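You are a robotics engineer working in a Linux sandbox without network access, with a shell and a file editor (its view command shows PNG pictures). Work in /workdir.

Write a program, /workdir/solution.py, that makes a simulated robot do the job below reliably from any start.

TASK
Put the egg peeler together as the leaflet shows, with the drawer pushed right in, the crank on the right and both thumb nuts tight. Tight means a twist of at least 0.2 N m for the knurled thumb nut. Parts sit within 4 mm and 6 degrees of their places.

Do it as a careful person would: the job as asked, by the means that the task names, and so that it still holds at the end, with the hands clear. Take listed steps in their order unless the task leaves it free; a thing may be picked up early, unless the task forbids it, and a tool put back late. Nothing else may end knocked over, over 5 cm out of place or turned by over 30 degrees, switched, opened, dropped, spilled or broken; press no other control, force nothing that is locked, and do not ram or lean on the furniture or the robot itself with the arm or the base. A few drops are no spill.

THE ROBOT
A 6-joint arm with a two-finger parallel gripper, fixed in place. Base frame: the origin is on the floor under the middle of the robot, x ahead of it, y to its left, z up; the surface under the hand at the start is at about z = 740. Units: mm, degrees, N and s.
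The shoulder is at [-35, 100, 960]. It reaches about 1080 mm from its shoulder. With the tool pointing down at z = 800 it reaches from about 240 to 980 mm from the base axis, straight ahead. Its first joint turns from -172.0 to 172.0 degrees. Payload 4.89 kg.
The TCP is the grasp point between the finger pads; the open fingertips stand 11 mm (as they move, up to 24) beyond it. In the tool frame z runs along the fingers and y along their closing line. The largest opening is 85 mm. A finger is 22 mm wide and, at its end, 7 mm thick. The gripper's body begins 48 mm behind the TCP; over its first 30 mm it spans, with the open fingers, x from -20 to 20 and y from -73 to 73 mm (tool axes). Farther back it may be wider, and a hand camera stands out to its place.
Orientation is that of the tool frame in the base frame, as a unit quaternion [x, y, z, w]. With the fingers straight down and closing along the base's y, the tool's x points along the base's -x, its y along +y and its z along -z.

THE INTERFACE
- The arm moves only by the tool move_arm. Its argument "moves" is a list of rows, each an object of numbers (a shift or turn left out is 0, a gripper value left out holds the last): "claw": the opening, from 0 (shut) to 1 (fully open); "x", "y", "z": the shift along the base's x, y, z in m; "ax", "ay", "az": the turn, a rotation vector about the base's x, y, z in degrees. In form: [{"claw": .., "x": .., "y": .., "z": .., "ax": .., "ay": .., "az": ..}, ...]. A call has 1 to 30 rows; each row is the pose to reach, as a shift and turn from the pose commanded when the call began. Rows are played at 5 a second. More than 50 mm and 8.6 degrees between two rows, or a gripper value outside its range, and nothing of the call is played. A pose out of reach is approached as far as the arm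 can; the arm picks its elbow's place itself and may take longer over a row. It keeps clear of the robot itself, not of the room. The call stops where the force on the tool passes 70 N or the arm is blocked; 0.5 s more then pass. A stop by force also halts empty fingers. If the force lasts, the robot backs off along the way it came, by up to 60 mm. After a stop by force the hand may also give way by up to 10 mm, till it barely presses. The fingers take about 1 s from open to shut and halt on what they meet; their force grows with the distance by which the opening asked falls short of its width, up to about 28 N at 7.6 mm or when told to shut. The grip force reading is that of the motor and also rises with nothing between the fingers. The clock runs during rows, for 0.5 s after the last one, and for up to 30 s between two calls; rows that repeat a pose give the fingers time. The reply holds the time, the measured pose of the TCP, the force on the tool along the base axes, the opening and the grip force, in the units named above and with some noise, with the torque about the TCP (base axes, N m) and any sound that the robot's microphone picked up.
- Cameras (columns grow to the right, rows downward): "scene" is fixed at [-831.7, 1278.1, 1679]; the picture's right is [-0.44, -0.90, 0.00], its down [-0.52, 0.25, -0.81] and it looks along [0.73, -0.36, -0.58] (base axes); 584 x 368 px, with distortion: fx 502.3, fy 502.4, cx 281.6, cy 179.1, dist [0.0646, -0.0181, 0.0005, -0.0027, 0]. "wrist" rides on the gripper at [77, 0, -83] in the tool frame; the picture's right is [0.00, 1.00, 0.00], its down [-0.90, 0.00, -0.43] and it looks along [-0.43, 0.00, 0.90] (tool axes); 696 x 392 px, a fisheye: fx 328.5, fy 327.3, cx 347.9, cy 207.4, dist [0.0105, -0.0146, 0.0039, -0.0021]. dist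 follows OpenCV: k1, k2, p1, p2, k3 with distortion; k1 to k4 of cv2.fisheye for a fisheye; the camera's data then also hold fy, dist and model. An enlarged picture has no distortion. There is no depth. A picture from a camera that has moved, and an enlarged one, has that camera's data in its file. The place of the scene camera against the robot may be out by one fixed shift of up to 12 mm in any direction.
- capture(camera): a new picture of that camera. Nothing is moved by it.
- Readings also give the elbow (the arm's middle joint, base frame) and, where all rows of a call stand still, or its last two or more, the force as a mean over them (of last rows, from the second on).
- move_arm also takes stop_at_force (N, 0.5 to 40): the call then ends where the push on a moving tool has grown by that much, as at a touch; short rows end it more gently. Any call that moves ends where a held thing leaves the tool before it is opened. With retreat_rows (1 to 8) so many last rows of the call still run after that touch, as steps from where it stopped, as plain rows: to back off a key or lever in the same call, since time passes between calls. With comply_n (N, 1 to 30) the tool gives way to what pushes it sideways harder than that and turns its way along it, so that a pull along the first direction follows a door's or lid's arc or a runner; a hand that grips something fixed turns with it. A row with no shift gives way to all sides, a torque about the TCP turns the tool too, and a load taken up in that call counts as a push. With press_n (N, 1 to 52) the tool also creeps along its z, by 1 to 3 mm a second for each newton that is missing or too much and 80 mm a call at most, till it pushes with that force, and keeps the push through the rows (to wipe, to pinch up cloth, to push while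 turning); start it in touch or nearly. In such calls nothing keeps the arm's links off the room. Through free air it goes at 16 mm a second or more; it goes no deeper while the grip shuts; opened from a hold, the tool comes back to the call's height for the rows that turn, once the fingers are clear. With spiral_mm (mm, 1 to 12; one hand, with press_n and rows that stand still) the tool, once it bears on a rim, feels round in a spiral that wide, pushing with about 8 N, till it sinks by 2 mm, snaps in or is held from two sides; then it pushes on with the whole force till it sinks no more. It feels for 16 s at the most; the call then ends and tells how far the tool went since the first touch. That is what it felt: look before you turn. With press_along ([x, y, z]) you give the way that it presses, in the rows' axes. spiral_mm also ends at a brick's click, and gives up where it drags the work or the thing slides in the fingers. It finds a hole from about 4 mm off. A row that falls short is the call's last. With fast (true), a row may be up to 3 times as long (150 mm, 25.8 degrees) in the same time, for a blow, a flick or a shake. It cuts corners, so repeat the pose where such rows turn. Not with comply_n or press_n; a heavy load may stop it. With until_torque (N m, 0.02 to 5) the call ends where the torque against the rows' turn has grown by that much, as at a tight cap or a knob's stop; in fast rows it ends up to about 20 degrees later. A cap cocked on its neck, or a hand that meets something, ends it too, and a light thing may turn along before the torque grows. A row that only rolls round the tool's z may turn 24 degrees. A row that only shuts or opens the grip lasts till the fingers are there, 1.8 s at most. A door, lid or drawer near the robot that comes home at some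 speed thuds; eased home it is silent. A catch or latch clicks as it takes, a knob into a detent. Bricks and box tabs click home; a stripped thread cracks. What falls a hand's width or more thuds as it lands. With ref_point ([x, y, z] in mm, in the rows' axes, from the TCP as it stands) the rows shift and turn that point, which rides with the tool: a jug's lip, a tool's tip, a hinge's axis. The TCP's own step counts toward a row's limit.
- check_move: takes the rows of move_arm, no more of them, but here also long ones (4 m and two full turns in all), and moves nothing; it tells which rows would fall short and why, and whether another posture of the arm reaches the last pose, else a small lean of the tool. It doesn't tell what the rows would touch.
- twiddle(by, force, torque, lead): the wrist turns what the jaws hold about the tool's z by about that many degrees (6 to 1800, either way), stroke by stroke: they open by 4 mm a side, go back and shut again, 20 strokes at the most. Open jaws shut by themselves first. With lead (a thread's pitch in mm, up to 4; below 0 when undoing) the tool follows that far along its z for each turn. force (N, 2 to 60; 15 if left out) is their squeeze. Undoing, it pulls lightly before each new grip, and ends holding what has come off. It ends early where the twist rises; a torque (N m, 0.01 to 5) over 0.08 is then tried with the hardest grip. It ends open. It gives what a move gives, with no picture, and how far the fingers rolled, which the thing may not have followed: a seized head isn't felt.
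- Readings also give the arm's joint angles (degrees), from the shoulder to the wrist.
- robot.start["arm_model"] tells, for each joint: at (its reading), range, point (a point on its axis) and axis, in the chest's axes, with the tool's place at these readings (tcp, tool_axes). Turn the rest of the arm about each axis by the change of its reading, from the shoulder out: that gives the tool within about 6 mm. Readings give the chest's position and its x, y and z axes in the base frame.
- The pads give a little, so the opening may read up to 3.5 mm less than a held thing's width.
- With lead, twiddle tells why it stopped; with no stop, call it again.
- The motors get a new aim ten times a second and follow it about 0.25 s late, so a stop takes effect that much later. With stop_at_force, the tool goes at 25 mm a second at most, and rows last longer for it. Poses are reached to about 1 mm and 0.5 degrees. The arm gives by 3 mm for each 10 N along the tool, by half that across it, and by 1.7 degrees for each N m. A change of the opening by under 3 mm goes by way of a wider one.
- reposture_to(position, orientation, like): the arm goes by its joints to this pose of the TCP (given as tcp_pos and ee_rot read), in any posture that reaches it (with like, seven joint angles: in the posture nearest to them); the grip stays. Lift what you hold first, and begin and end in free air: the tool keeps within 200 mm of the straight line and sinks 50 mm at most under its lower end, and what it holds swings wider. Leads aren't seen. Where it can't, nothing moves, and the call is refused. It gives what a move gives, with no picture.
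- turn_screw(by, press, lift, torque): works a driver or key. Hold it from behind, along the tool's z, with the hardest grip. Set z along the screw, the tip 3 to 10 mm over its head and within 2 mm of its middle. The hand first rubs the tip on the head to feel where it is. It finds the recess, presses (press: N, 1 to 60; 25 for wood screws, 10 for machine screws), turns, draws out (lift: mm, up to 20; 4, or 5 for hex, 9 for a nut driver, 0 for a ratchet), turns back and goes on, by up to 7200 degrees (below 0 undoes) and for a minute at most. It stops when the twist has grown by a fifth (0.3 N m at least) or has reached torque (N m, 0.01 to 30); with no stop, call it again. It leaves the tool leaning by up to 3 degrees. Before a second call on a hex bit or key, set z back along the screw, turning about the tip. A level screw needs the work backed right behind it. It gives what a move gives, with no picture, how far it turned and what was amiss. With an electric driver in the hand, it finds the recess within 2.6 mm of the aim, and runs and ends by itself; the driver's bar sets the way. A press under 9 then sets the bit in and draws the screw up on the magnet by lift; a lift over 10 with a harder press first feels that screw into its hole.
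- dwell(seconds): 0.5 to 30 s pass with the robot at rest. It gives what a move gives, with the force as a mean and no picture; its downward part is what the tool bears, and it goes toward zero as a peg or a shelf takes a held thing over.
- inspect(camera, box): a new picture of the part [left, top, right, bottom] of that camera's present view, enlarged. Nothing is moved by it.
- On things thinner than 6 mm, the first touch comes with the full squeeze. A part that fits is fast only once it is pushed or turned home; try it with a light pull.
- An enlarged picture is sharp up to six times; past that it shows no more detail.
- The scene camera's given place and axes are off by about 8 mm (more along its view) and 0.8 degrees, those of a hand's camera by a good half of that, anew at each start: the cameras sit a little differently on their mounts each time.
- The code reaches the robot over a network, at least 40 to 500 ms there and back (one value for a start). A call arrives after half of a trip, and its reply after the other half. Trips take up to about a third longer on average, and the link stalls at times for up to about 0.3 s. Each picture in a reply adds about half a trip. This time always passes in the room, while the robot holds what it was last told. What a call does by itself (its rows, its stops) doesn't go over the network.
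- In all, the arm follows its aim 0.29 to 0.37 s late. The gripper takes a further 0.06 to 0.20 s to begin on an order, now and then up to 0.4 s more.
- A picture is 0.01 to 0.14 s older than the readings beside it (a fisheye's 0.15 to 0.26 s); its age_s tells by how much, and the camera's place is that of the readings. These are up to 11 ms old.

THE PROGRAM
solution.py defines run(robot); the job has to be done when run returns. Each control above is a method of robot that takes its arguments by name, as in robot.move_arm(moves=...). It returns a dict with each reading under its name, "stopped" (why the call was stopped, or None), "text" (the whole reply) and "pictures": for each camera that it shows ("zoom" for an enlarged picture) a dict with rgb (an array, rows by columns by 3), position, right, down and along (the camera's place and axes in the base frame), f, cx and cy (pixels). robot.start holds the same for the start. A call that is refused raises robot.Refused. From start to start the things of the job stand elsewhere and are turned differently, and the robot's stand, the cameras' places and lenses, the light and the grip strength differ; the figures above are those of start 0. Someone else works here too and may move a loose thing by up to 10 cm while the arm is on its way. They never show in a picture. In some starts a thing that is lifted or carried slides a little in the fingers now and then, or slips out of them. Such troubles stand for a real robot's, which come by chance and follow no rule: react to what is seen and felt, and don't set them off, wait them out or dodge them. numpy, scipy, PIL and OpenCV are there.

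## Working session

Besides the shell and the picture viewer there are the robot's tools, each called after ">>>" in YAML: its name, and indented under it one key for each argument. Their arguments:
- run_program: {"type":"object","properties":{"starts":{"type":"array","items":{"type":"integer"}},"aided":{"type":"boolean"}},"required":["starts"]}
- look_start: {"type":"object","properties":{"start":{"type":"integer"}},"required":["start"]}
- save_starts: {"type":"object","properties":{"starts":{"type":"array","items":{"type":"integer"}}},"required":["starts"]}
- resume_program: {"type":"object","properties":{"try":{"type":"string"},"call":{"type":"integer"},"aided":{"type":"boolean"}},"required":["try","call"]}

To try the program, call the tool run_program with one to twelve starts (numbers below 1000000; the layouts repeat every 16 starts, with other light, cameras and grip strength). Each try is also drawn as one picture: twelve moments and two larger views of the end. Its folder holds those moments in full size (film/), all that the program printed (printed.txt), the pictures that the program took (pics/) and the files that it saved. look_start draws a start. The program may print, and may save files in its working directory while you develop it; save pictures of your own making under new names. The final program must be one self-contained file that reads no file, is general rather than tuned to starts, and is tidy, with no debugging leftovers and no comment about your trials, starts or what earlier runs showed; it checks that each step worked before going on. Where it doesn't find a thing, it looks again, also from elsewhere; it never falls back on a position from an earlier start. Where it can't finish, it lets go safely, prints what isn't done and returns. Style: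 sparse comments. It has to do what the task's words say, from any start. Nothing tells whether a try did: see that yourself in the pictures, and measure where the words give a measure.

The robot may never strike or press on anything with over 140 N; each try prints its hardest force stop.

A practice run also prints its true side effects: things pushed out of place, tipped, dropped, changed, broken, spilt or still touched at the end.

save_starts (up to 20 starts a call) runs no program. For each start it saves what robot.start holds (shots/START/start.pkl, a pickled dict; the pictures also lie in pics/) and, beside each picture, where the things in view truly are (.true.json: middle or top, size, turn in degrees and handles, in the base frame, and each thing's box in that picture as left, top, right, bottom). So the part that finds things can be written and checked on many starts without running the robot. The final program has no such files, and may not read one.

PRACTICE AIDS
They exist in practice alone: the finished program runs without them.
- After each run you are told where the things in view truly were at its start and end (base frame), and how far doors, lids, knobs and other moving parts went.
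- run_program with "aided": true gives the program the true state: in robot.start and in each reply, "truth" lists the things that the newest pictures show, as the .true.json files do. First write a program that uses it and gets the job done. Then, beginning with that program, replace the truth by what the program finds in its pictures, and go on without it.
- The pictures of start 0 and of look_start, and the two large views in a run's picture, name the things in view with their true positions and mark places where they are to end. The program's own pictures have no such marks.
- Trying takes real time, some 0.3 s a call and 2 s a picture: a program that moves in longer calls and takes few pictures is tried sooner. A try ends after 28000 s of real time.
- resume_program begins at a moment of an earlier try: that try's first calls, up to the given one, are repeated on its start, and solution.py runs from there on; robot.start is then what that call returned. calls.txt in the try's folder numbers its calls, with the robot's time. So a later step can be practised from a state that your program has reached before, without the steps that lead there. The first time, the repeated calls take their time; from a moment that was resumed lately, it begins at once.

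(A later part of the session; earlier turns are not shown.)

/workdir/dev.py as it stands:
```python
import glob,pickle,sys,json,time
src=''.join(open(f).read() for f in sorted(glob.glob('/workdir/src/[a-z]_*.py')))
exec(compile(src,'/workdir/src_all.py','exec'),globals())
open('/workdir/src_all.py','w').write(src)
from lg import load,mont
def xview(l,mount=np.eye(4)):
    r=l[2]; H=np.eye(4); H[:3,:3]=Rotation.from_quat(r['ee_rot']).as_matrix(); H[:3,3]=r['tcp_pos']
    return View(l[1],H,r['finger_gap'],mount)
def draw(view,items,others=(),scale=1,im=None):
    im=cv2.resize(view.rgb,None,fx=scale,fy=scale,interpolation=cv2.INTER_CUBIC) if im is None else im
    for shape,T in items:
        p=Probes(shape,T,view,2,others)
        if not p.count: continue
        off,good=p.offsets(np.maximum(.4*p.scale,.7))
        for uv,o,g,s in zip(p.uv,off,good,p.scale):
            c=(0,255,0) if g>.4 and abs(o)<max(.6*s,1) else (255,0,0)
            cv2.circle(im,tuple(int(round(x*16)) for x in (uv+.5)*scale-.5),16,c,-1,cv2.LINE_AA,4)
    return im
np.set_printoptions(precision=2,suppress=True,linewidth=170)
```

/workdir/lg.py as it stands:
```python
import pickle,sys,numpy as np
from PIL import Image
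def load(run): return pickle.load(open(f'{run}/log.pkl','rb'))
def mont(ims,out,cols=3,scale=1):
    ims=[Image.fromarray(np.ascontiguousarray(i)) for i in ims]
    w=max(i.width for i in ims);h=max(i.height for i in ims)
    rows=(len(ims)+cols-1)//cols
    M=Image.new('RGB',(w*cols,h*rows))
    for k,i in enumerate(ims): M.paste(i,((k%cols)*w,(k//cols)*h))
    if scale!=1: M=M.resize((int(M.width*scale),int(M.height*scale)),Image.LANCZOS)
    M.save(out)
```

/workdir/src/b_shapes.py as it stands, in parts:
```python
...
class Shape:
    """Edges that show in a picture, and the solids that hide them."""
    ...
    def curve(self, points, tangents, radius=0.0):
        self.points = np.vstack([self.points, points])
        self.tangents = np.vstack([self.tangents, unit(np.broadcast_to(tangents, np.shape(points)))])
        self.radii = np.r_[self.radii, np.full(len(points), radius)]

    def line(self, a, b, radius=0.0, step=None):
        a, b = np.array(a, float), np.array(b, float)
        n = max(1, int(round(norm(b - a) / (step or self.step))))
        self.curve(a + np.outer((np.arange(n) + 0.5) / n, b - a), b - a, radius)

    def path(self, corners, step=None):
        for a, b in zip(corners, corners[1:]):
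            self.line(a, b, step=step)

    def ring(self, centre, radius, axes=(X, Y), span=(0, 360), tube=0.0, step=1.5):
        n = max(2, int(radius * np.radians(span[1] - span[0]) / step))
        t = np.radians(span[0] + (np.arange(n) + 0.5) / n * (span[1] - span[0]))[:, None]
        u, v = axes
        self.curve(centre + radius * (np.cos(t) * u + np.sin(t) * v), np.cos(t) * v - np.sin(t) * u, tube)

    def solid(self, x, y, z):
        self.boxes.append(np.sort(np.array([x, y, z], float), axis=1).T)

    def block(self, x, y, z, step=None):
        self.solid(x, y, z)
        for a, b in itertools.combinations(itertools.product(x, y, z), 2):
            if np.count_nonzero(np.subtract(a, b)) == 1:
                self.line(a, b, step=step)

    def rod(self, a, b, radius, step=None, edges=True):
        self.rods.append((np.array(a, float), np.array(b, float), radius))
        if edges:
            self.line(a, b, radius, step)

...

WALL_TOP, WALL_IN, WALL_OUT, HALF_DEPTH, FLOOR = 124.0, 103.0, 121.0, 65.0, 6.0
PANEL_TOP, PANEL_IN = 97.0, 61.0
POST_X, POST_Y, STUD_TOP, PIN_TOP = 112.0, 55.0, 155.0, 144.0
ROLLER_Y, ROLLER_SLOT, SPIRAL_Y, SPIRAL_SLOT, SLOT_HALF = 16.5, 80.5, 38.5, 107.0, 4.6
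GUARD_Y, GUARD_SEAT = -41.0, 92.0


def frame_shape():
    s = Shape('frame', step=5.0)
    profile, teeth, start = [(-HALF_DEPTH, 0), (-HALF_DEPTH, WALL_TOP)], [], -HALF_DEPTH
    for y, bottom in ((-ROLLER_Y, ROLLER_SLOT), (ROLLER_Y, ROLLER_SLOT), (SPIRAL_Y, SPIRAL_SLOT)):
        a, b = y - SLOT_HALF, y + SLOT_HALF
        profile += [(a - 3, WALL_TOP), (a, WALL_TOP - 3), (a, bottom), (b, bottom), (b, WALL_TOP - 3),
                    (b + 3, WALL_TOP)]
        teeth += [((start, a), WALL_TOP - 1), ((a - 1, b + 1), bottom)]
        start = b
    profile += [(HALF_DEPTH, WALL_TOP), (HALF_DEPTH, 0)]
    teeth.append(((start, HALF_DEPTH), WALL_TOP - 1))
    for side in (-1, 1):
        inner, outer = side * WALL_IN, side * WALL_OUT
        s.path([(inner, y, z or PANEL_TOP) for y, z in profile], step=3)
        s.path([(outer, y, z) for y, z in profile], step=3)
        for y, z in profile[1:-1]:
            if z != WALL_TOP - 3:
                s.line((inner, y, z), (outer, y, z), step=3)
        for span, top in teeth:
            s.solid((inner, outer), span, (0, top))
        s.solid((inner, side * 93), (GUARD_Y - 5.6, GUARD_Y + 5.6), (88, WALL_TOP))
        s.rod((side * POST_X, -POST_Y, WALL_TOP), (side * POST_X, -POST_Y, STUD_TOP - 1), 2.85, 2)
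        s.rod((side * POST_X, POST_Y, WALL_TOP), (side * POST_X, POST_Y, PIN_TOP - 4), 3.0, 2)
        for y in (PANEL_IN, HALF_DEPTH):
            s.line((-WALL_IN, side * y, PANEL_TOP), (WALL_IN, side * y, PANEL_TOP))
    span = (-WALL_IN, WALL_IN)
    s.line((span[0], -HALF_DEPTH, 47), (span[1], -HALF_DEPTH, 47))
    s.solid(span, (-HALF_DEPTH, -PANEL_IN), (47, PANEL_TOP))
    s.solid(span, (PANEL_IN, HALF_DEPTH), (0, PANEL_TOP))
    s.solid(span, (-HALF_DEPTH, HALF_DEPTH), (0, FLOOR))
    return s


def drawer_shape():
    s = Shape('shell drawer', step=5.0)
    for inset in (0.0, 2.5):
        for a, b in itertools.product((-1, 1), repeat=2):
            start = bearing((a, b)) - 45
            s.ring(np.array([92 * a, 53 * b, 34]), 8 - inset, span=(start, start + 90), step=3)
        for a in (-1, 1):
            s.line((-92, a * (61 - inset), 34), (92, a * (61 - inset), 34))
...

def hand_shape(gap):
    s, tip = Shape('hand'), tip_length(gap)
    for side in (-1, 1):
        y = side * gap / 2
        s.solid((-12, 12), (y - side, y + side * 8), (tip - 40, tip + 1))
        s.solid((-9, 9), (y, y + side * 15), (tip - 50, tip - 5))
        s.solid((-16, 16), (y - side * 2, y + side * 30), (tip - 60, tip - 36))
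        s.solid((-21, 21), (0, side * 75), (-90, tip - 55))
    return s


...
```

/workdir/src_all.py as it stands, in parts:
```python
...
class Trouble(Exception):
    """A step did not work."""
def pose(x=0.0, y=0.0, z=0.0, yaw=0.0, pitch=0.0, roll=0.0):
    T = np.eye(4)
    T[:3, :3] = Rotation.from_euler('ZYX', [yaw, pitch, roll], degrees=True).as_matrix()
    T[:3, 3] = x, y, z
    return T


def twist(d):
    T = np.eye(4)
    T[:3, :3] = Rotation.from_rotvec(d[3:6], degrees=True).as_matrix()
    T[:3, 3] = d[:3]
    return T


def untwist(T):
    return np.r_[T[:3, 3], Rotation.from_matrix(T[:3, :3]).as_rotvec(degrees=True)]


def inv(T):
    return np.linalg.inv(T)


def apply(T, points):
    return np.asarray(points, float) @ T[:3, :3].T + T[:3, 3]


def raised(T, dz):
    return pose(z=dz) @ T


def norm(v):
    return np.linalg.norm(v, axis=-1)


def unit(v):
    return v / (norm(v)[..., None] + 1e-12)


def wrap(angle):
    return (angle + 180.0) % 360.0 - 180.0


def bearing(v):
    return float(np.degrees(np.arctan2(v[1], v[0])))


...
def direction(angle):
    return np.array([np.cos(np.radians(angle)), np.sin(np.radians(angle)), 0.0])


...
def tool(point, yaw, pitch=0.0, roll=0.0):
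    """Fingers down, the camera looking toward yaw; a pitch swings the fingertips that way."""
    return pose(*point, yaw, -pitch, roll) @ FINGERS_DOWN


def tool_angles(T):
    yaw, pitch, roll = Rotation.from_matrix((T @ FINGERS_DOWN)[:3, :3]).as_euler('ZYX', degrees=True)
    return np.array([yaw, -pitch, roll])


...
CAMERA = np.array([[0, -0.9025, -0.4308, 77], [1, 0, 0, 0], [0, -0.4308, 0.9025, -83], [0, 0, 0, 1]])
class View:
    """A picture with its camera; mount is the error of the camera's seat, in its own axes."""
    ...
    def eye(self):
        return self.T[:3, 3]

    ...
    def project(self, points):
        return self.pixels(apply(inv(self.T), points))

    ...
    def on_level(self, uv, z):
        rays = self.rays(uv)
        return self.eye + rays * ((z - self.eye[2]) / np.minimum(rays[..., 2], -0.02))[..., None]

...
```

```bash
cd /workdir; python3 - <<'E'
import re
s=open('src/b_shapes.py').read()
s=s.replace('''WALL_TOP, WALL_IN, WALL_OUT, HALF_DEPTH, FLOOR = 124.0, 103.0, 121.0, 65.0, 6.0
PANEL_TOP, PANEL_IN = 97.0, 61.0
POST_X, POST_Y, STUD_TOP, PIN_TOP = 112.0, 55.0, 155.0, 144.0
ROLLER_Y, ROLLER_SLOT, SPIRAL_Y, SPIRAL_SLOT, SLOT_HALF = 16.5, 80.5, 38.5, 107.0, 4.6
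GUARD_Y, GUARD_SEAT = -41.0, 92.0
''','''WALL_TOP, WALL_IN, WALL_OUT, HALF_DEPTH, FLOOR = 125.0, 103.0, 120.9, 64.9, 8.0
FRONT_TOP, BACK_TOP, PANEL_IN, OPENING_TOP = 98.0, 100.0, 61.2, 48.3
POST_X, POST_Y, STUD_TOP, PIN_TOP = 112.0, 55.0, 155.0, 145.0
ROLLER_Y, ROLLER_SLOT, SPIRAL_Y, SPIRAL_SLOT, SLOT_HALF = 16.5, 81.4, 39.0, 108.2, 4.6
GUARD_Y, GUARD_SEAT = -40.0, 93.0
''')
a=s.index('def frame_shape');b=s.index('def hand_shape')
s=s[:a]+'''def frame_shape():
    s = Shape('frame', step=5.0)
    profile, teeth, start = [(-HALF_DEPTH, 0), (-HALF_DEPTH, WALL_TOP)], [], -HALF_DEPTH
    for y, bottom in ((-ROLLER_Y, ROLLER_SLOT), (ROLLER_Y, ROLLER_SLOT), (SPIRAL_Y, SPIRAL_SLOT)):
        a, b = y - SLOT_HALF, y + SLOT_HALF
        profile += [(a - 2, WALL_TOP), (a, WALL_TOP - 3), (a, bottom), (b, bottom), (b, WALL_TOP - 3),
                    (b + 2, WALL_TOP)]
        teeth += [((start, a), WALL_TOP - 1), ((a - 1, b + 1), bottom)]
        start = b
    profile += [(HALF_DEPTH, WALL_TOP), (HALF_DEPTH, 0)]
    teeth.append(((start, HALF_DEPTH), WALL_TOP - 1))
    for side in (-1, 1):
        inner, outer, x = side * WALL_IN, side * WALL_OUT, side * POST_X
        s.path([(inner, y, z or BACK_TOP) for y, z in profile], step=3)
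        s.path([(outer, y, z) for y, z in profile], step=3)
        for y, z in profile[1:-1]:
            if z != WALL_TOP - 3:
                s.line((inner, y, z), (outer, y, z), step=3)
        for span, top in teeth:
            s.solid((inner, outer), span, (0, top))
        for rib in (-1, 1):
            s.block((inner, side * 91), (GUARD_Y + rib * 2.6, GUARD_Y + rib * 5.4), (GUARD_SEAT, WALL_TOP))
        s.rod((x, -POST_Y, WALL_TOP), (x, -POST_Y, STUD_TOP - 1), 2.9, 2)
        s.ring(np.array([x, -POST_Y, STUD_TOP]), 2.1)
        s.rod((x, POST_Y, WALL_TOP), (x, POST_Y, PIN_TOP - 4), 3.0, 2)
    for y, z in ((-HALF_DEPTH, OPENING_TOP), (-HALF_DEPTH, FRONT_TOP), (-PANEL_IN, FRONT_TOP),
                 (PANEL_IN, BACK_TOP), (HALF_DEPTH, BACK_TOP)):
        s.line((-WALL_IN, y, z), (WALL_IN, y, z))
    span = (-WALL_IN, WALL_IN)
    s.solid(span, (-HALF_DEPTH, -PANEL_IN), (OPENING_TOP, FRONT_TOP))
    s.solid(span, (PANEL_IN, HALF_DEPTH), (0, BACK_TOP))
    s.solid(span, (-HALF_DEPTH, HALF_DEPTH), (0, FLOOR))
    return s


def drawer_shape():
    s, rim = Shape('shell drawer', step=5.0), 33.6
    for inset in (0.0, 2.5):
        for a, b in itertools.product((-1, 1), repeat=2):
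            start = bearing((a, b)) - 45
            s.ring(np.array([92 * a, 53 * b, rim]), 8 - inset, span=(start, start + 90), step=3)
        for a in (-1, 1):
            s.line((-92, a * (61 - inset), rim), (92, a * (61 - inset), rim))
            s.line((a * (100 - inset), -53, rim), (a * (100 - inset), 53, rim))
    for a in (-1, 1):
        s.solid((-96, 96), (a * 58.5, a * 61), (0, rim))
        s.solid((a * 97.5, a * 100), (-57, 57), (0, rim))
        s.line((a * 18, -62, 26), (a * 18, -80, 26), 2, 1.5)
    s.line((-17, -81, 26), (17, -81, 26), 2, 1.5)
    s.solid((-19.5, 19.5), (-82.5, -60), (14, 28.4))
    s.solid((-97, 97), (-58, 58), (0, 2.5))
    return s


def roller_shape():
    s = Shape('rubber roller', 'hue')
    s.rod((-98, 0, 0), (98, 0, 0), 15.1)
    for side in (-1, 1):
        s.ring(side * 98 * X, 15.1, (Y, Z))
        s.rod((side * 98, 0, 0), (side * 119, 0, 0), 3.8, edges=False)
    return s


def spiral_shape():
    """The shaft lies along x with the crank at +x; the crank's arm points along -y."""
    s = Shape('feed spiral')
    s.rod((-119, 0, 0), (124, 0, 0), 3.8, 3)
    s.ring(-119 * X, 3.5, (Y, Z))
    x, rate = np.arange(-89, 90, 1.0), 2 * np.pi / 36.5
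    t = x * rate + 1.59
    s.curve(np.c_[x, 13 * np.cos(t), 13 * np.sin(t)],
            np.c_[np.ones_like(x), -13 * rate * np.sin(t), 13 * rate * np.cos(t)], 1.7)
    s.block((124, 128), (-54, 6), (-6, 6), 3)
    s.rod((140, -47, 0), (164, -47, 0), 9.0, 2)
    return s


def bar_shape():
    s = Shape('bearing bar', step=3.0)
    s.block((-65, 65), (-9, 9), (0, 16))
    for x, radius in ((-POST_Y, 3.6), (0, 4.4), (POST_Y, 3.6)):
        s.ring(np.array([x, 0, 16]), radius, step=1)
    return s


def nut_shape():
    s = Shape('thumb nut')
    s.rod((0, 0, 4), (0, 0, 14.5), 12.3, 1)
    s.ring(14.7 * Z, 12.3)
    s.ring(14.7 * Z, 3.5, step=1)
    return s


def guard_shape():
    s = Shape('splash guard')
    s.block((-100, 100), (-1.8, 1.8), (0, 75), 4)
    return s


def pipe_shape():
    s = Shape('spray pipe')
    for side in (-1, 1):
        s.rod((side * POST_X, 0, 0), (side * POST_X, 0, 56), 3.85, 2.5)
        s.rod((side * 11, 0, 68.3), (side * 100, 0, 68.3), 3.85)
        s.ring(np.array([side * 99.7, 0, 56]), 12.3, (side * X, Z), (0, 90), 3.85)
    s.rod((0, 0, 63), (0, 0, 89), 9.6, 2)
    s.ring(89 * Z, 9.6)
    s.ring(89 * Z, 6.6, step=1)
    return s


def funnel_shape():
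    s = Shape('water funnel')
    s.rod((0, 0, 33), (0, 0, 66), 27, 2)
    s.rod((0, 0, 0), (0, 0, 22), 6, 2)
    s.ring(66 * Z, 27, step=2.5)
    s.ring(66 * Z, 25, step=2.5)
    s.ring(33 * Z, 27, step=2.5)
    return s


'''+s[b:]
open('src/b_shapes.py','w').write(s)
E
cat > src/e_arm.py <<'E'

# ---------------------------------------------------------------- the arm

MAX_GAP = 85.0


class Arm:
    """Moves the tool along straight paths, and takes the hand camera's pictures."""

    def __init__(self, robot):
        self.robot, self.reading = robot, robot.start
        self.aim, self.aim_trust = self.T, 1
        self.mount = np.eye(4)
        self.lens = robot.start['pictures']['wrist']
        self.lens_shift = np.array(self.lens['position']) - (self.T @ CAMERA)[:3, 3]
        model = robot.start['arm_model']
        points, axis = np.array(model['point']), np.array(model['axis'][1])
        flat = points - np.outer(points @ axis, axis)
        self.shoulder = points[0] + robot.start['chest position']
        self.span = norm(flat[3] - flat[1]) + norm(flat[4] - flat[3])
        self.offset, self.wrist = (points[6] - points[0]) @ axis, norm(flat[6] - flat[4] - (flat[6] - flat[4])[2] * Z)
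        self.length = (points[4] - model['tcp']) @ -np.array(model['tool_axes'][2])

    @property
    def T(self):
        T = pose(*self.reading['tcp_pos'])
        T[:3, :3] = Rotation.from_quat(self.reading['ee_rot']).as_matrix()
        return T

    @property
    def gap(self):
        return self.reading['finger_gap']

    @property
    def force(self):
        return np.array(self.reading.get('mean force', self.reading['ft_force']))

    def posture(self, T):
        """The first and last joint's angles at T, and the reach that is left."""
        w = T[:3, 3] - self.length * T[:3, 2] - self.shoulder
        first = bearing(w) - np.degrees(np.arcsin(min(1.0, self.offset / norm(w[:2]))))
        side = direction(first + 90)
        link = unit(np.cross(side, T[:3, 2]))
        last = np.degrees(np.arctan2(np.cross(link, T[:3, 0]) @ T[:3, 2], link @ T[:3, 0]))
        return first, last, self.span - norm(w + self.wrist * link - self.offset * side)

    def reaches(self, T, spare=6.0, turn=170.0):
        _, last, left = self.posture(T)
        return left > spare and abs(last) < turn and norm(T[:2, 3] - self.shoulder[:2]) > 260

    def outward(self, point):
        return bearing(point[:2] - self.shoulder[:2])

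    def within_reach(self, T):
        """T drawn toward the base as far as it takes."""
        T = T.copy()
        while self.posture(T)[2] < 8 and norm(T[:2, 3] - self.shoulder[:2]) > 300:
            T[:3, 3] -= 5 * direction(self.outward(T[:3, 3]))
        return T

    def unwound(self, T):
        first, last, _ = self.posture(T)
        angles = tool_angles(T)
        angles[0] = first - last + wrap(angles[0] - first + last)
        return np.r_[T[:3, 3], angles]

    def call(self, name, **arguments):
        try:
            self.reading = getattr(self.robot, name)(**arguments)
        except self.robot.Refused as error:
            raise Trouble(f'{name} was refused: {error}')
        return self.reading

    def lose_aim(self):
        self.aim, self.aim_trust = self.T, 1

    def play(self, poses, gap=None, **options):
        """One call; returns why it stopped, or None."""
        rows = []
        for T in poses:
            turn = Rotation.from_matrix(T[:3, :3] @ self.aim[:3, :3].T).as_rotvec(degrees=True)
            values = map(float, [*(T[:3, 3] - self.aim[:3, 3]) / 1000, *turn])
            rows.append(dict(zip(('x', 'y', 'z', 'ax', 'ay', 'az'), values)))
            if gap is not None:
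                rows[-1]['claw'] = float(np.clip(gap / MAX_GAP, 0, 1))
        start = self.aim
        stopped = self.call('move_arm', moves=rows, **options)['stopped']
        self.aim = poses[-1].copy()
        if stopped:
            way = unit(self.aim[:3, 3] - start[:3, 3])
            self.aim[:3, 3] += way * ((self.T - self.aim)[:3, 3] @ way)
        miss = untwist(inv(self.aim) @ self.T)
        if {'press_n', 'comply_n'} & set(options) or (stopped and (norm(miss[:3]) > 3 or norm(miss[3:]) > 1.5)):
            self.lose_aim()
        elif not stopped and norm(self.force) < 4 and norm(poses[-1][:3, 3] - start[:3, 3]) > 10:
            # The motors land about their aim, so the mean landing tells where that aim is.
            self.aim_trust = 1 if norm(miss[:3]) > 2.5 else self.aim_trust + 1
            self.aim = self.aim @ twist(miss / self.aim_trust)
        return stopped

    def move(self, *targets, gap=None, step=45.0, turn=8.0, rest=1, **options):
        poses, a = [], self.unwound(self.aim)
        for target in targets:
            b = self.unwound(target)
            n = int(max(1, np.ceil(norm(b[:3] - a[:3]) / step), np.ceil(np.abs(b[3:] - a[3:]).sum() / turn)))
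            poses += [tool(v[:3], *v[3:]) for v in np.linspace(a, b, n + 1)[1:]]
            a = b
        poses += poses[-1:] * rest
        while poses:
            turned = [norm(untwist(inv(self.aim) @ T)[3:]) for T in poses[:30]]
            n = next((i for i, angle in enumerate(turned) if angle > 165), len(turned))
            stopped = self.play(poses[:n], gap, **options)
            if stopped:
                return stopped
            poses = poses[n:]
        return None

    def go(self, *targets, **options):
        stopped = self.move(*targets, **options)
        if stopped:
            raise Trouble(f'the arm was stopped: {stopped}')

    def grip(self, gap):
        self.play([self.aim] * 3, gap)
        return self.gap

    def travel(self, target, height, **options):
        """Up to the height, across, and down to the target."""
        def column(T):
            rise = max(0.0, height - T[2, 3])
            while rise > 0 and self.posture(raised(T, rise))[2] < 8:
                rise -= 5
            return [raised(T, max(rise, 0)), self.within_reach(raised(T, max(0.0, height - T[2, 3])))]
        way = [self.aim] + column(self.aim) + column(target)[::-1] + [target]
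        self.go(*[b for a, b in zip(way, way[1:]) if np.abs(a - b).max() > 1e-3] or [target], **options)

    def look(self, points=None, margin=12):
        """The whole picture, or the enlarged part of it that holds the points."""
        if points is None:
            picture = self.robot.capture(camera='wrist')['pictures']['wrist']
        else:
            view = View(self.lens)
            view.T = self.T @ CAMERA @ self.mount
            uv, size = view.project(points), np.array(view.rgb.shape[1::-1])
            low, high = (uv.min(0) - margin).clip([120, 0], size - 60), (uv.max(0) + margin).clip(60, size - [120, 0])
            box = [int(v) for v in (*low, *np.maximum(high, low + 60))]
            picture = self.robot.inspect(camera='wrist', box=box)['pictures']['zoom']
        view = View({**picture, 'position': picture['position'] - self.lens_shift}, None, self.gap, self.mount)
        view.hand = view.given @ inv(CAMERA)
        return view


def camera_at(target, distance, yaw, pitch=0.0, roll=0.0, low=0.0):
    """The tool pose whose camera sees the target from that far, low degrees under the picture's middle."""
    T = tool((0, 0, 0), yaw, pitch, roll)
    T[:3, 3] = target - apply(T @ CAMERA, distance * np.array([0, np.sin(np.radians(low)), np.cos(np.radians(low))]))
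    return T


def corners(shape, T):
    return apply(T, list(itertools.product(*zip(shape.points.min(0) - 5, shape.points.max(0) + 5))))

E
cat > t3.py <<'E'
from dev import *
class R: Refused=Exception
for s in range(16):
    d=pickle.load(open(f'shots/{s}/start.pkl','rb'));r=R();r.start=d;a=Arm(r)
    v=View(d['pictures']['scene']);c=v.on_level(np.array([292.,184]),740)
    T=json.load(open(f'shots/{s}/pics/000_scene.true.json'))['things']
    P=np.array([t['centre'][:2] for t in T])-a.shoulder[:2];az=np.degrees(np.arctan2(P[:,1],P[:,0]))
    print(s,a.span.round(1),a.offset.round(1),a.wrist.round(1),a.length.round(1),np.array(a.posture(a.T)),d['joint angles'][0::6],'hit',c[:2],'az %.0f'%a.outward(c),az.min().round(),az.max().round(),'frame %.0f'%az[0],norm(P).min().round(),norm(P).max().round())
E
python3 t3.py
```

```text
0 817.1 134.0 100.0 242.1 [ 43.59  43.59 325.84] [43.6, 43.6] hit [317.36 682.75] az 69 38.0 98.0 frame 72 519.0 934.0
1 817.0 134.0 100.0 242.0 [ 42.36  42.36 324.37] [42.4, 42.3] hit [369.05 677.36] az 65 31.0 93.0 frame 63 516.0 910.0
2 817.1 133.9 100.0 242.0 [ -0.53  -0.53 304.2 ] [-0.5, -0.5] hit [232.59 673.2 ] az 76 33.0 101.0 frame 70 507.0 965.0
3 817.1 134.0 100.0 242.0 [ 61.92  61.92 273.49] [61.9, 61.9] hit [285.7 713. ] az 72 35.0 95.0 frame 67 512.0 968.0
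4 817.0 134.0 100.1 242.0 [-39.24 -39.24 355.89] [-39.2, -39.2] hit [625.56 390.11] az 35 -1.0 59.0 frame 29 470.0 1002.0
5 817.0 134.0 99.9 242.1 [ 58.46  58.46 248.11] [58.5, 58.5] hit [292.68 681.97] az 71 38.0 97.0 frame 72 520.0 951.0
6 817.0 134.0 100.0 242.0 [ 11.07  11.07 246.2 ] [11.1, 11.1] hit [276.67 640.26] az 71 37.0 101.0 frame 70 467.0 929.0
7 816.9 134.0 100.0 241.9 [ 89.49  89.49 267.53] [89.5, 89.5] hit [225.68 681.87] az 76 36.0 99.0 frame 71 466.0 961.0
8 817.0 134.0 100.0 242.0 [-39.38 -39.38 352.16] [-39.4, -39.4] hit [604.11 420.47] az 38 -2.0 59.0 frame 32 497.0 989.0
9 816.9 134.0 100.0 242.0 [ 32.94  32.94 196.54] [32.9, 32.9] hit [270.53 687.39] az 73 36.0 97.0 frame 72 528.0 956.0
10 817.0 134.0 99.9 242.0 [ 58.86  58.86 335.87] [58.9, 58.9] hit [372.91 700.12] az 66 30.0 93.0 frame 64 551.0 942.0
11 817.0 134.0 100.1 242.1 [ 73.74  73.74 224.81] [73.7, 73.8] hit [410.95 698.49] az 63 26.0 90.0 frame 65 500.0 945.0
12 817.0 133.9 100.0 242.1 [ 46.56  46.56 262.38] [46.6, 46.6] hit [269.14 655.02] az 72 38.0 95.0 frame 74 464.0 968.0
13 817.1 134.0 100.0 242.1 [ 68.05  68.05 240.53] [68.1, 68.1] hit [258.36 646.93] az 73 27.0 94.0 frame 72 435.0 932.0
14 817.0 134.0 100.0 242.0 [ 59.73  59.73 302.29] [59.8, 59.8] hit [323.76 639.03] az 68 30.0 97.0 frame 69 469.0 908.0
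15 817.0 134.1 99.9 242.1 [ 26.22  26.22 326.66] [26.2, 26.2] hit [270.73 623.21] az 71 31.0 99.0 frame 65 423.0 876.0
```

```bash
cd /workdir; ls; ls src runs; wc -l src/*; cat src/a_base.py src/b_shapes.py
```

```text
dev.py
dim2.py
dim3.py
dimfit.py
frame6.npy
geo.py
he6.npy
lay.py
lg.py
m.py
mount6.npy
pics
runs
shots
solution.py
src
src_all.py
start0
t1.py
t2.py
t3.py
v
xlib.py
runs:
002_start6
003_start6
004_start6
005_start6
006_start6
007_start6

src:
a_base.py
b_shapes.py
c_vision.py
e_arm.py
   95 src/a_base.py
  220 src/b_shapes.py
  177 src/c_vision.py
  162 src/e_arm.py
  654 total
"""Puts the egg peeler together in the leaflet's order, guided by the hand camera and by touch.

Lengths are in mm and angles in degrees. Poses are 4 x 4 matrices. The frame's own axes are
x to the right, y to the back and z up.
"""
import heapq
import itertools

import cv2
import numpy as np
from scipy import ndimage
from scipy.spatial.transform import Rotation

X, Y, Z = np.eye(3)


class Trouble(Exception):
    """A step did not work."""


def pose(x=0.0, y=0.0, z=0.0, yaw=0.0, pitch=0.0, roll=0.0):
    T = np.eye(4)
    T[:3, :3] = Rotation.from_euler('ZYX', [yaw, pitch, roll], degrees=True).as_matrix()
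    T[:3, 3] = x, y, z
    return T


def twist(d):
    T = np.eye(4)
    T[:3, :3] = Rotation.from_rotvec(d[3:6], degrees=True).as_matrix()
    T[:3, 3] = d[:3]
    return T


def untwist(T):
    return np.r_[T[:3, 3], Rotation.from_matrix(T[:3, :3]).as_rotvec(degrees=True)]


def inv(T):
    return np.linalg.inv(T)


def apply(T, points):
    return np.asarray(points, float) @ T[:3, :3].T + T[:3, 3]


def raised(T, dz):
    return pose(z=dz) @ T


def norm(v):
    return np.linalg.norm(v, axis=-1)


def unit(v):
    return v / (norm(v)[..., None] + 1e-12)


def wrap(angle):
    return (angle + 180.0) % 360.0 - 180.0


def bearing(v):
    return float(np.degrees(np.arctan2(v[1], v[0])))


def heading(T):
    return bearing(T[:, 0])


def direction(angle):
    return np.array([np.cos(np.radians(angle)), np.sin(np.radians(angle)), 0.0])


def lean(T):
    return float(np.degrees(np.arccos(np.clip(abs(T[2, 2]), 0, 1))))


FINGERS_DOWN = np.diag([-1.0, 1.0, -1.0, 1.0])


def tool(point, yaw, pitch=0.0, roll=0.0):
    """Fingers down, the camera looking toward yaw; a pitch swings the fingertips that way."""
    return pose(*point, yaw, -pitch, roll) @ FINGERS_DOWN


def tool_angles(T):
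    yaw, pitch, roll = Rotation.from_matrix((T @ FINGERS_DOWN)[:3, :3]).as_euler('ZYX', degrees=True)
    return np.array([yaw, -pitch, roll])


def tip_length(gap):
    """How far the fingertips stand beyond the TCP at this opening."""
    return float(np.interp(gap, [0, 17, 34, 51, 68, 85], [23.9, 24.4, 23.3, 20.8, 17.2, 11.1]))


# ---------------------------------------------------------------- shapes

class Shape:
    """Edges that show in a picture, and the solids that hide them."""

    def __init__(self, name, tone='all', step=4.0):
        self.name, self.tone, self.step = name, tone, step
        self.points, self.tangents, self.radii = np.zeros((0, 3)), np.zeros((0, 3)), np.zeros(0)
        self.boxes, self.rods = [], []

    def curve(self, points, tangents, radius=0.0):
        self.points = np.vstack([self.points, points])
        self.tangents = np.vstack([self.tangents, unit(np.broadcast_to(tangents, np.shape(points)))])
        self.radii = np.r_[self.radii, np.full(len(points), radius)]

    def line(self, a, b, radius=0.0, step=None):
        a, b = np.array(a, float), np.array(b, float)
        n = max(1, int(round(norm(b - a) / (step or self.step))))
        self.curve(a + np.outer((np.arange(n) + 0.5) / n, b - a), b - a, radius)

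    def path(self, corners, step=None):
        for a, b in zip(corners, corners[1:]):
            self.line(a, b, step=step)

    def ring(self, centre, radius, axes=(X, Y), span=(0, 360), tube=0.0, step=1.5):
        n = max(2, int(radius * np.radians(span[1] - span[0]) / step))
        t = np.radians(span[0] + (np.arange(n) + 0.5) / n * (span[1] - span[0]))[:, None]
        u, v = axes
        self.curve(centre + radius * (np.cos(t) * u + np.sin(t) * v), np.cos(t) * v - np.sin(t) * u, tube)

    def solid(self, x, y, z):
        self.boxes.append(np.sort(np.array([x, y, z], float), axis=1).T)

    def block(self, x, y, z, step=None):
        self.solid(x, y, z)
        for a, b in itertools.combinations(itertools.product(x, y, z), 2):
            if np.count_nonzero(np.subtract(a, b)) == 1:
                self.line(a, b, step=step)

    def rod(self, a, b, radius, step=None, edges=True):
        self.rods.append((np.array(a, float), np.array(b, float), radius))
        if edges:
            self.line(a, b, radius, step)

    def hides(self, points, eye, skin=0.35):
        ray = eye - points
        ray[np.abs(ray) < 1e-9] = 1e-9
        hidden = np.zeros(len(points), bool)
        for low, high in self.boxes:
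            t0, t1 = (low + skin - points) / ray, (high - skin - points) / ray
            hidden |= np.minimum(t0, t1).max(1).clip(0) < np.maximum(t0, t1).min(1).clip(None, 1)
        for a, b, radius in self.rods:
            axis, length = unit(b - a), norm(b - a)
            h, dh = (points - a) @ axis, ray @ axis + 1e-9
            p, d = points - a - np.outer(h, axis), ray - np.outer(dh, axis)
            dd, pd = (d * d).sum(1) + 1e-9, (p * d).sum(1)
            root = np.sqrt((pd ** 2 - dd * ((p * p).sum(1) - (radius - skin) ** 2)).clip(0))
            t0, t1 = (skin - h) / dh, (length - skin - h) / dh
            first = np.maximum((-pd - root) / dd, np.minimum(t0, t1)).clip(0)
            hidden |= first < np.minimum((-pd + root) / dd, np.maximum(t0, t1)).clip(None, 1)
        return hidden

    def outline(self, eye):
        """The edge points seen from eye, with their tangents; a tube gives its two flanks."""
        tube = self.radii > 0
        centres, along, radius = self.points[tube], self.tangents[tube], self.radii[tube, None]
        toward = eye - centres
        toward -= along * (toward * along).sum(1, keepdims=True)
        sine = (radius / (norm(toward)[:, None] + 1e-9)).clip(0, 1)
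        near = centres + radius * sine * unit(toward)
        side = radius * np.sqrt(1 - sine ** 2) * np.cross(along, unit(toward))
        points = np.vstack([self.points[~tube], near + side, near - side])
        tangents = np.vstack([self.tangents[~tube], along, along])
        seen = ~self.hides(points, eye) & (np.abs((tangents * unit(eye - points)).sum(1)) < 0.96)
        return points[seen], tangents[seen]


WALL_TOP, WALL_IN, WALL_OUT, HALF_DEPTH, FLOOR = 125.0, 103.0, 120.9, 64.9, 8.0
FRONT_TOP, BACK_TOP, PANEL_IN, OPENING_TOP = 98.0, 100.0, 61.2, 48.3
POST_X, POST_Y, STUD_TOP, PIN_TOP = 112.0, 55.0, 155.0, 145.0
ROLLER_Y, ROLLER_SLOT, SPIRAL_Y, SPIRAL_SLOT, SLOT_HALF = 16.5, 81.4, 39.0, 108.2, 4.6
GUARD_Y, GUARD_SEAT = -40.0, 93.0


def frame_shape():
    s = Shape('frame', step=5.0)
    profile, teeth, start = [(-HALF_DEPTH, 0), (-HALF_DEPTH, WALL_TOP)], [], -HALF_DEPTH
    for y, bottom in ((-ROLLER_Y, ROLLER_SLOT), (ROLLER_Y, ROLLER_SLOT), (SPIRAL_Y, SPIRAL_SLOT)):
        a, b = y - SLOT_HALF, y + SLOT_HALF
        profile += [(a - 2, WALL_TOP), (a, WALL_TOP - 3), (a, bottom), (b, bottom), (b, WALL_TOP - 3),
                    (b + 2, WALL_TOP)]
        teeth += [((start, a), WALL_TOP - 1), ((a - 1, b + 1), bottom)]
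        start = b
    profile += [(HALF_DEPTH, WALL_TOP), (HALF_DEPTH, 0)]
    teeth.append(((start, HALF_DEPTH), WALL_TOP - 1))
    for side in (-1, 1):
        inner, outer, x = side * WALL_IN, side * WALL_OUT, side * POST_X
        s.path([(inner, y, z or BACK_TOP) for y, z in profile], step=3)
        s.path([(outer, y, z) for y, z in profile], step=3)
        for y, z in profile[1:-1]:
            if z != WALL_TOP - 3:
                s.line((inner, y, z), (outer, y, z), step=3)
        for span, top in teeth:
            s.solid((inner, outer), span, (0, top))
        for rib in (-1, 1):
            s.block((inner, side * 91), (GUARD_Y + rib * 2.6, GUARD_Y + rib * 5.4), (GUARD_SEAT, WALL_TOP))
        s.rod((x, -POST_Y, WALL_TOP), (x, -POST_Y, STUD_TOP - 1), 2.9, 2)
        s.ring(np.array([x, -POST_Y, STUD_TOP]), 2.1)
        s.rod((x, POST_Y, WALL_TOP), (x, POST_Y, PIN_TOP - 4), 3.0, 2)
    for y, z in ((-HALF_DEPTH, OPENING_TOP), (-HALF_DEPTH, FRONT_TOP), (-PANEL_IN, FRONT_TOP),
                 (PANEL_IN, BACK_TOP), (HALF_DEPTH, BACK_TOP)):
        s.line((-WALL_IN, y, z), (WALL_IN, y, z))
    span = (-WALL_IN, WALL_IN)
    s.solid(span, (-HALF_DEPTH, -PANEL_IN), (OPENING_TOP, FRONT_TOP))
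    s.solid(span, (PANEL_IN, HALF_DEPTH), (0, BACK_TOP))
    s.solid(span, (-HALF_DEPTH, HALF_DEPTH), (0, FLOOR))
    return s


def drawer_shape():
    s, rim = Shape('shell drawer', step=5.0), 33.6
    for inset in (0.0, 2.5):
        for a, b in itertools.product((-1, 1), repeat=2):
            start = bearing((a, b)) - 45
            s.ring(np.array([92 * a, 53 * b, rim]), 8 - inset, span=(start, start + 90), step=3)
        for a in (-1, 1):
            s.line((-92, a * (61 - inset), rim), (92, a * (61 - inset), rim))
            s.line((a * (100 - inset), -53, rim), (a * (100 - inset), 53, rim))
    for a in (-1, 1):
        s.solid((-96, 96), (a * 58.5, a * 61), (0, rim))
        s.solid((a * 97.5, a * 100), (-57, 57), (0, rim))
        s.line((a * 18, -62, 26), (a * 18, -80, 26), 2, 1.5)
    s.line((-17, -81, 26), (17, -81, 26), 2, 1.5)
    s.solid((-19.5, 19.5), (-82.5, -60), (14, 28.4))
    s.solid((-97, 97), (-58, 58), (0, 2.5))
    return s


def roller_shape():
    s = Shape('rubber roller', 'hue')
    s.rod((-98, 0, 0), (98, 0, 0), 15.1)
    for side in (-1, 1):
        s.ring(side * 98 * X, 15.1, (Y, Z))
        s.rod((side * 98, 0, 0), (side * 119, 0, 0), 3.8, edges=False)
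    return s


def spiral_shape():
    """The shaft lies along x with the crank at +x; the crank's arm points along -y."""
    s = Shape('feed spiral')
    s.rod((-119, 0, 0), (124, 0, 0), 3.8, 3)
    s.ring(-119 * X, 3.5, (Y, Z))
    x, rate = np.arange(-89, 90, 1.0), 2 * np.pi / 36.5
    t = x * rate + 1.59
    s.curve(np.c_[x, 13 * np.cos(t), 13 * np.sin(t)],
            np.c_[np.ones_like(x), -13 * rate * np.sin(t), 13 * rate * np.cos(t)], 1.7)
    s.block((124, 128), (-54, 6), (-6, 6), 3)
    s.rod((140, -47, 0), (164, -47, 0), 9.0, 2)
    return s


def bar_shape():
    s = Shape('bearing bar', step=3.0)
    s.block((-65, 65), (-9, 9), (0, 16))
    for x, radius in ((-POST_Y, 3.6), (0, 4.4), (POST_Y, 3.6)):
        s.ring(np.array([x, 0, 16]), radius, step=1)
    return s


def nut_shape():
    s = Shape('thumb nut')
    s.rod((0, 0, 4), (0, 0, 14.5), 12.3, 1)
    s.ring(14.7 * Z, 12.3)
    s.ring(14.7 * Z, 3.5, step=1)
    return s


def guard_shape():
    s = Shape('splash guard')
    s.block((-100, 100), (-1.8, 1.8), (0, 75), 4)
    return s


def pipe_shape():
    s = Shape('spray pipe')
    for side in (-1, 1):
        s.rod((side * POST_X, 0, 0), (side * POST_X, 0, 56), 3.85, 2.5)
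        s.rod((side * 11, 0, 68.3), (side * 100, 0, 68.3), 3.85)
        s.ring(np.array([side * 99.7, 0, 56]), 12.3, (side * X, Z), (0, 90), 3.85)
    s.rod((0, 0, 63), (0, 0, 89), 9.6, 2)
    s.ring(89 * Z, 9.6)
    s.ring(89 * Z, 6.6, step=1)
    return s


def funnel_shape():
    s = Shape('water funnel')
    s.rod((0, 0, 33), (0, 0, 66), 27, 2)
    s.rod((0, 0, 0), (0, 0, 22), 6, 2)
    s.ring(66 * Z, 27, step=2.5)
    s.ring(66 * Z, 25, step=2.5)
    s.ring(33 * Z, 27, step=2.5)
    return s


def hand_shape(gap):
    s, tip = Shape('hand'), tip_length(gap)
    for side in (-1, 1):
        y = side * gap / 2
        s.solid((-12, 12), (y - side, y + side * 8), (tip - 40, tip + 1))
        s.solid((-9, 9), (y, y + side * 15), (tip - 50, tip - 5))
        s.solid((-16, 16), (y - side * 2, y + side * 30), (tip - 60, tip - 36))
        s.solid((-21, 21), (0, side * 75), (-90, tip - 55))
    return s


FRAME, DRAWER, ROLLER, SPIRAL = frame_shape(), drawer_shape(), roller_shape(), spiral_shape()
BAR, NUT, GUARD, PIPE, FUNNEL = bar_shape(), nut_shape(), guard_shape(), pipe_shape(), funnel_shape()
```

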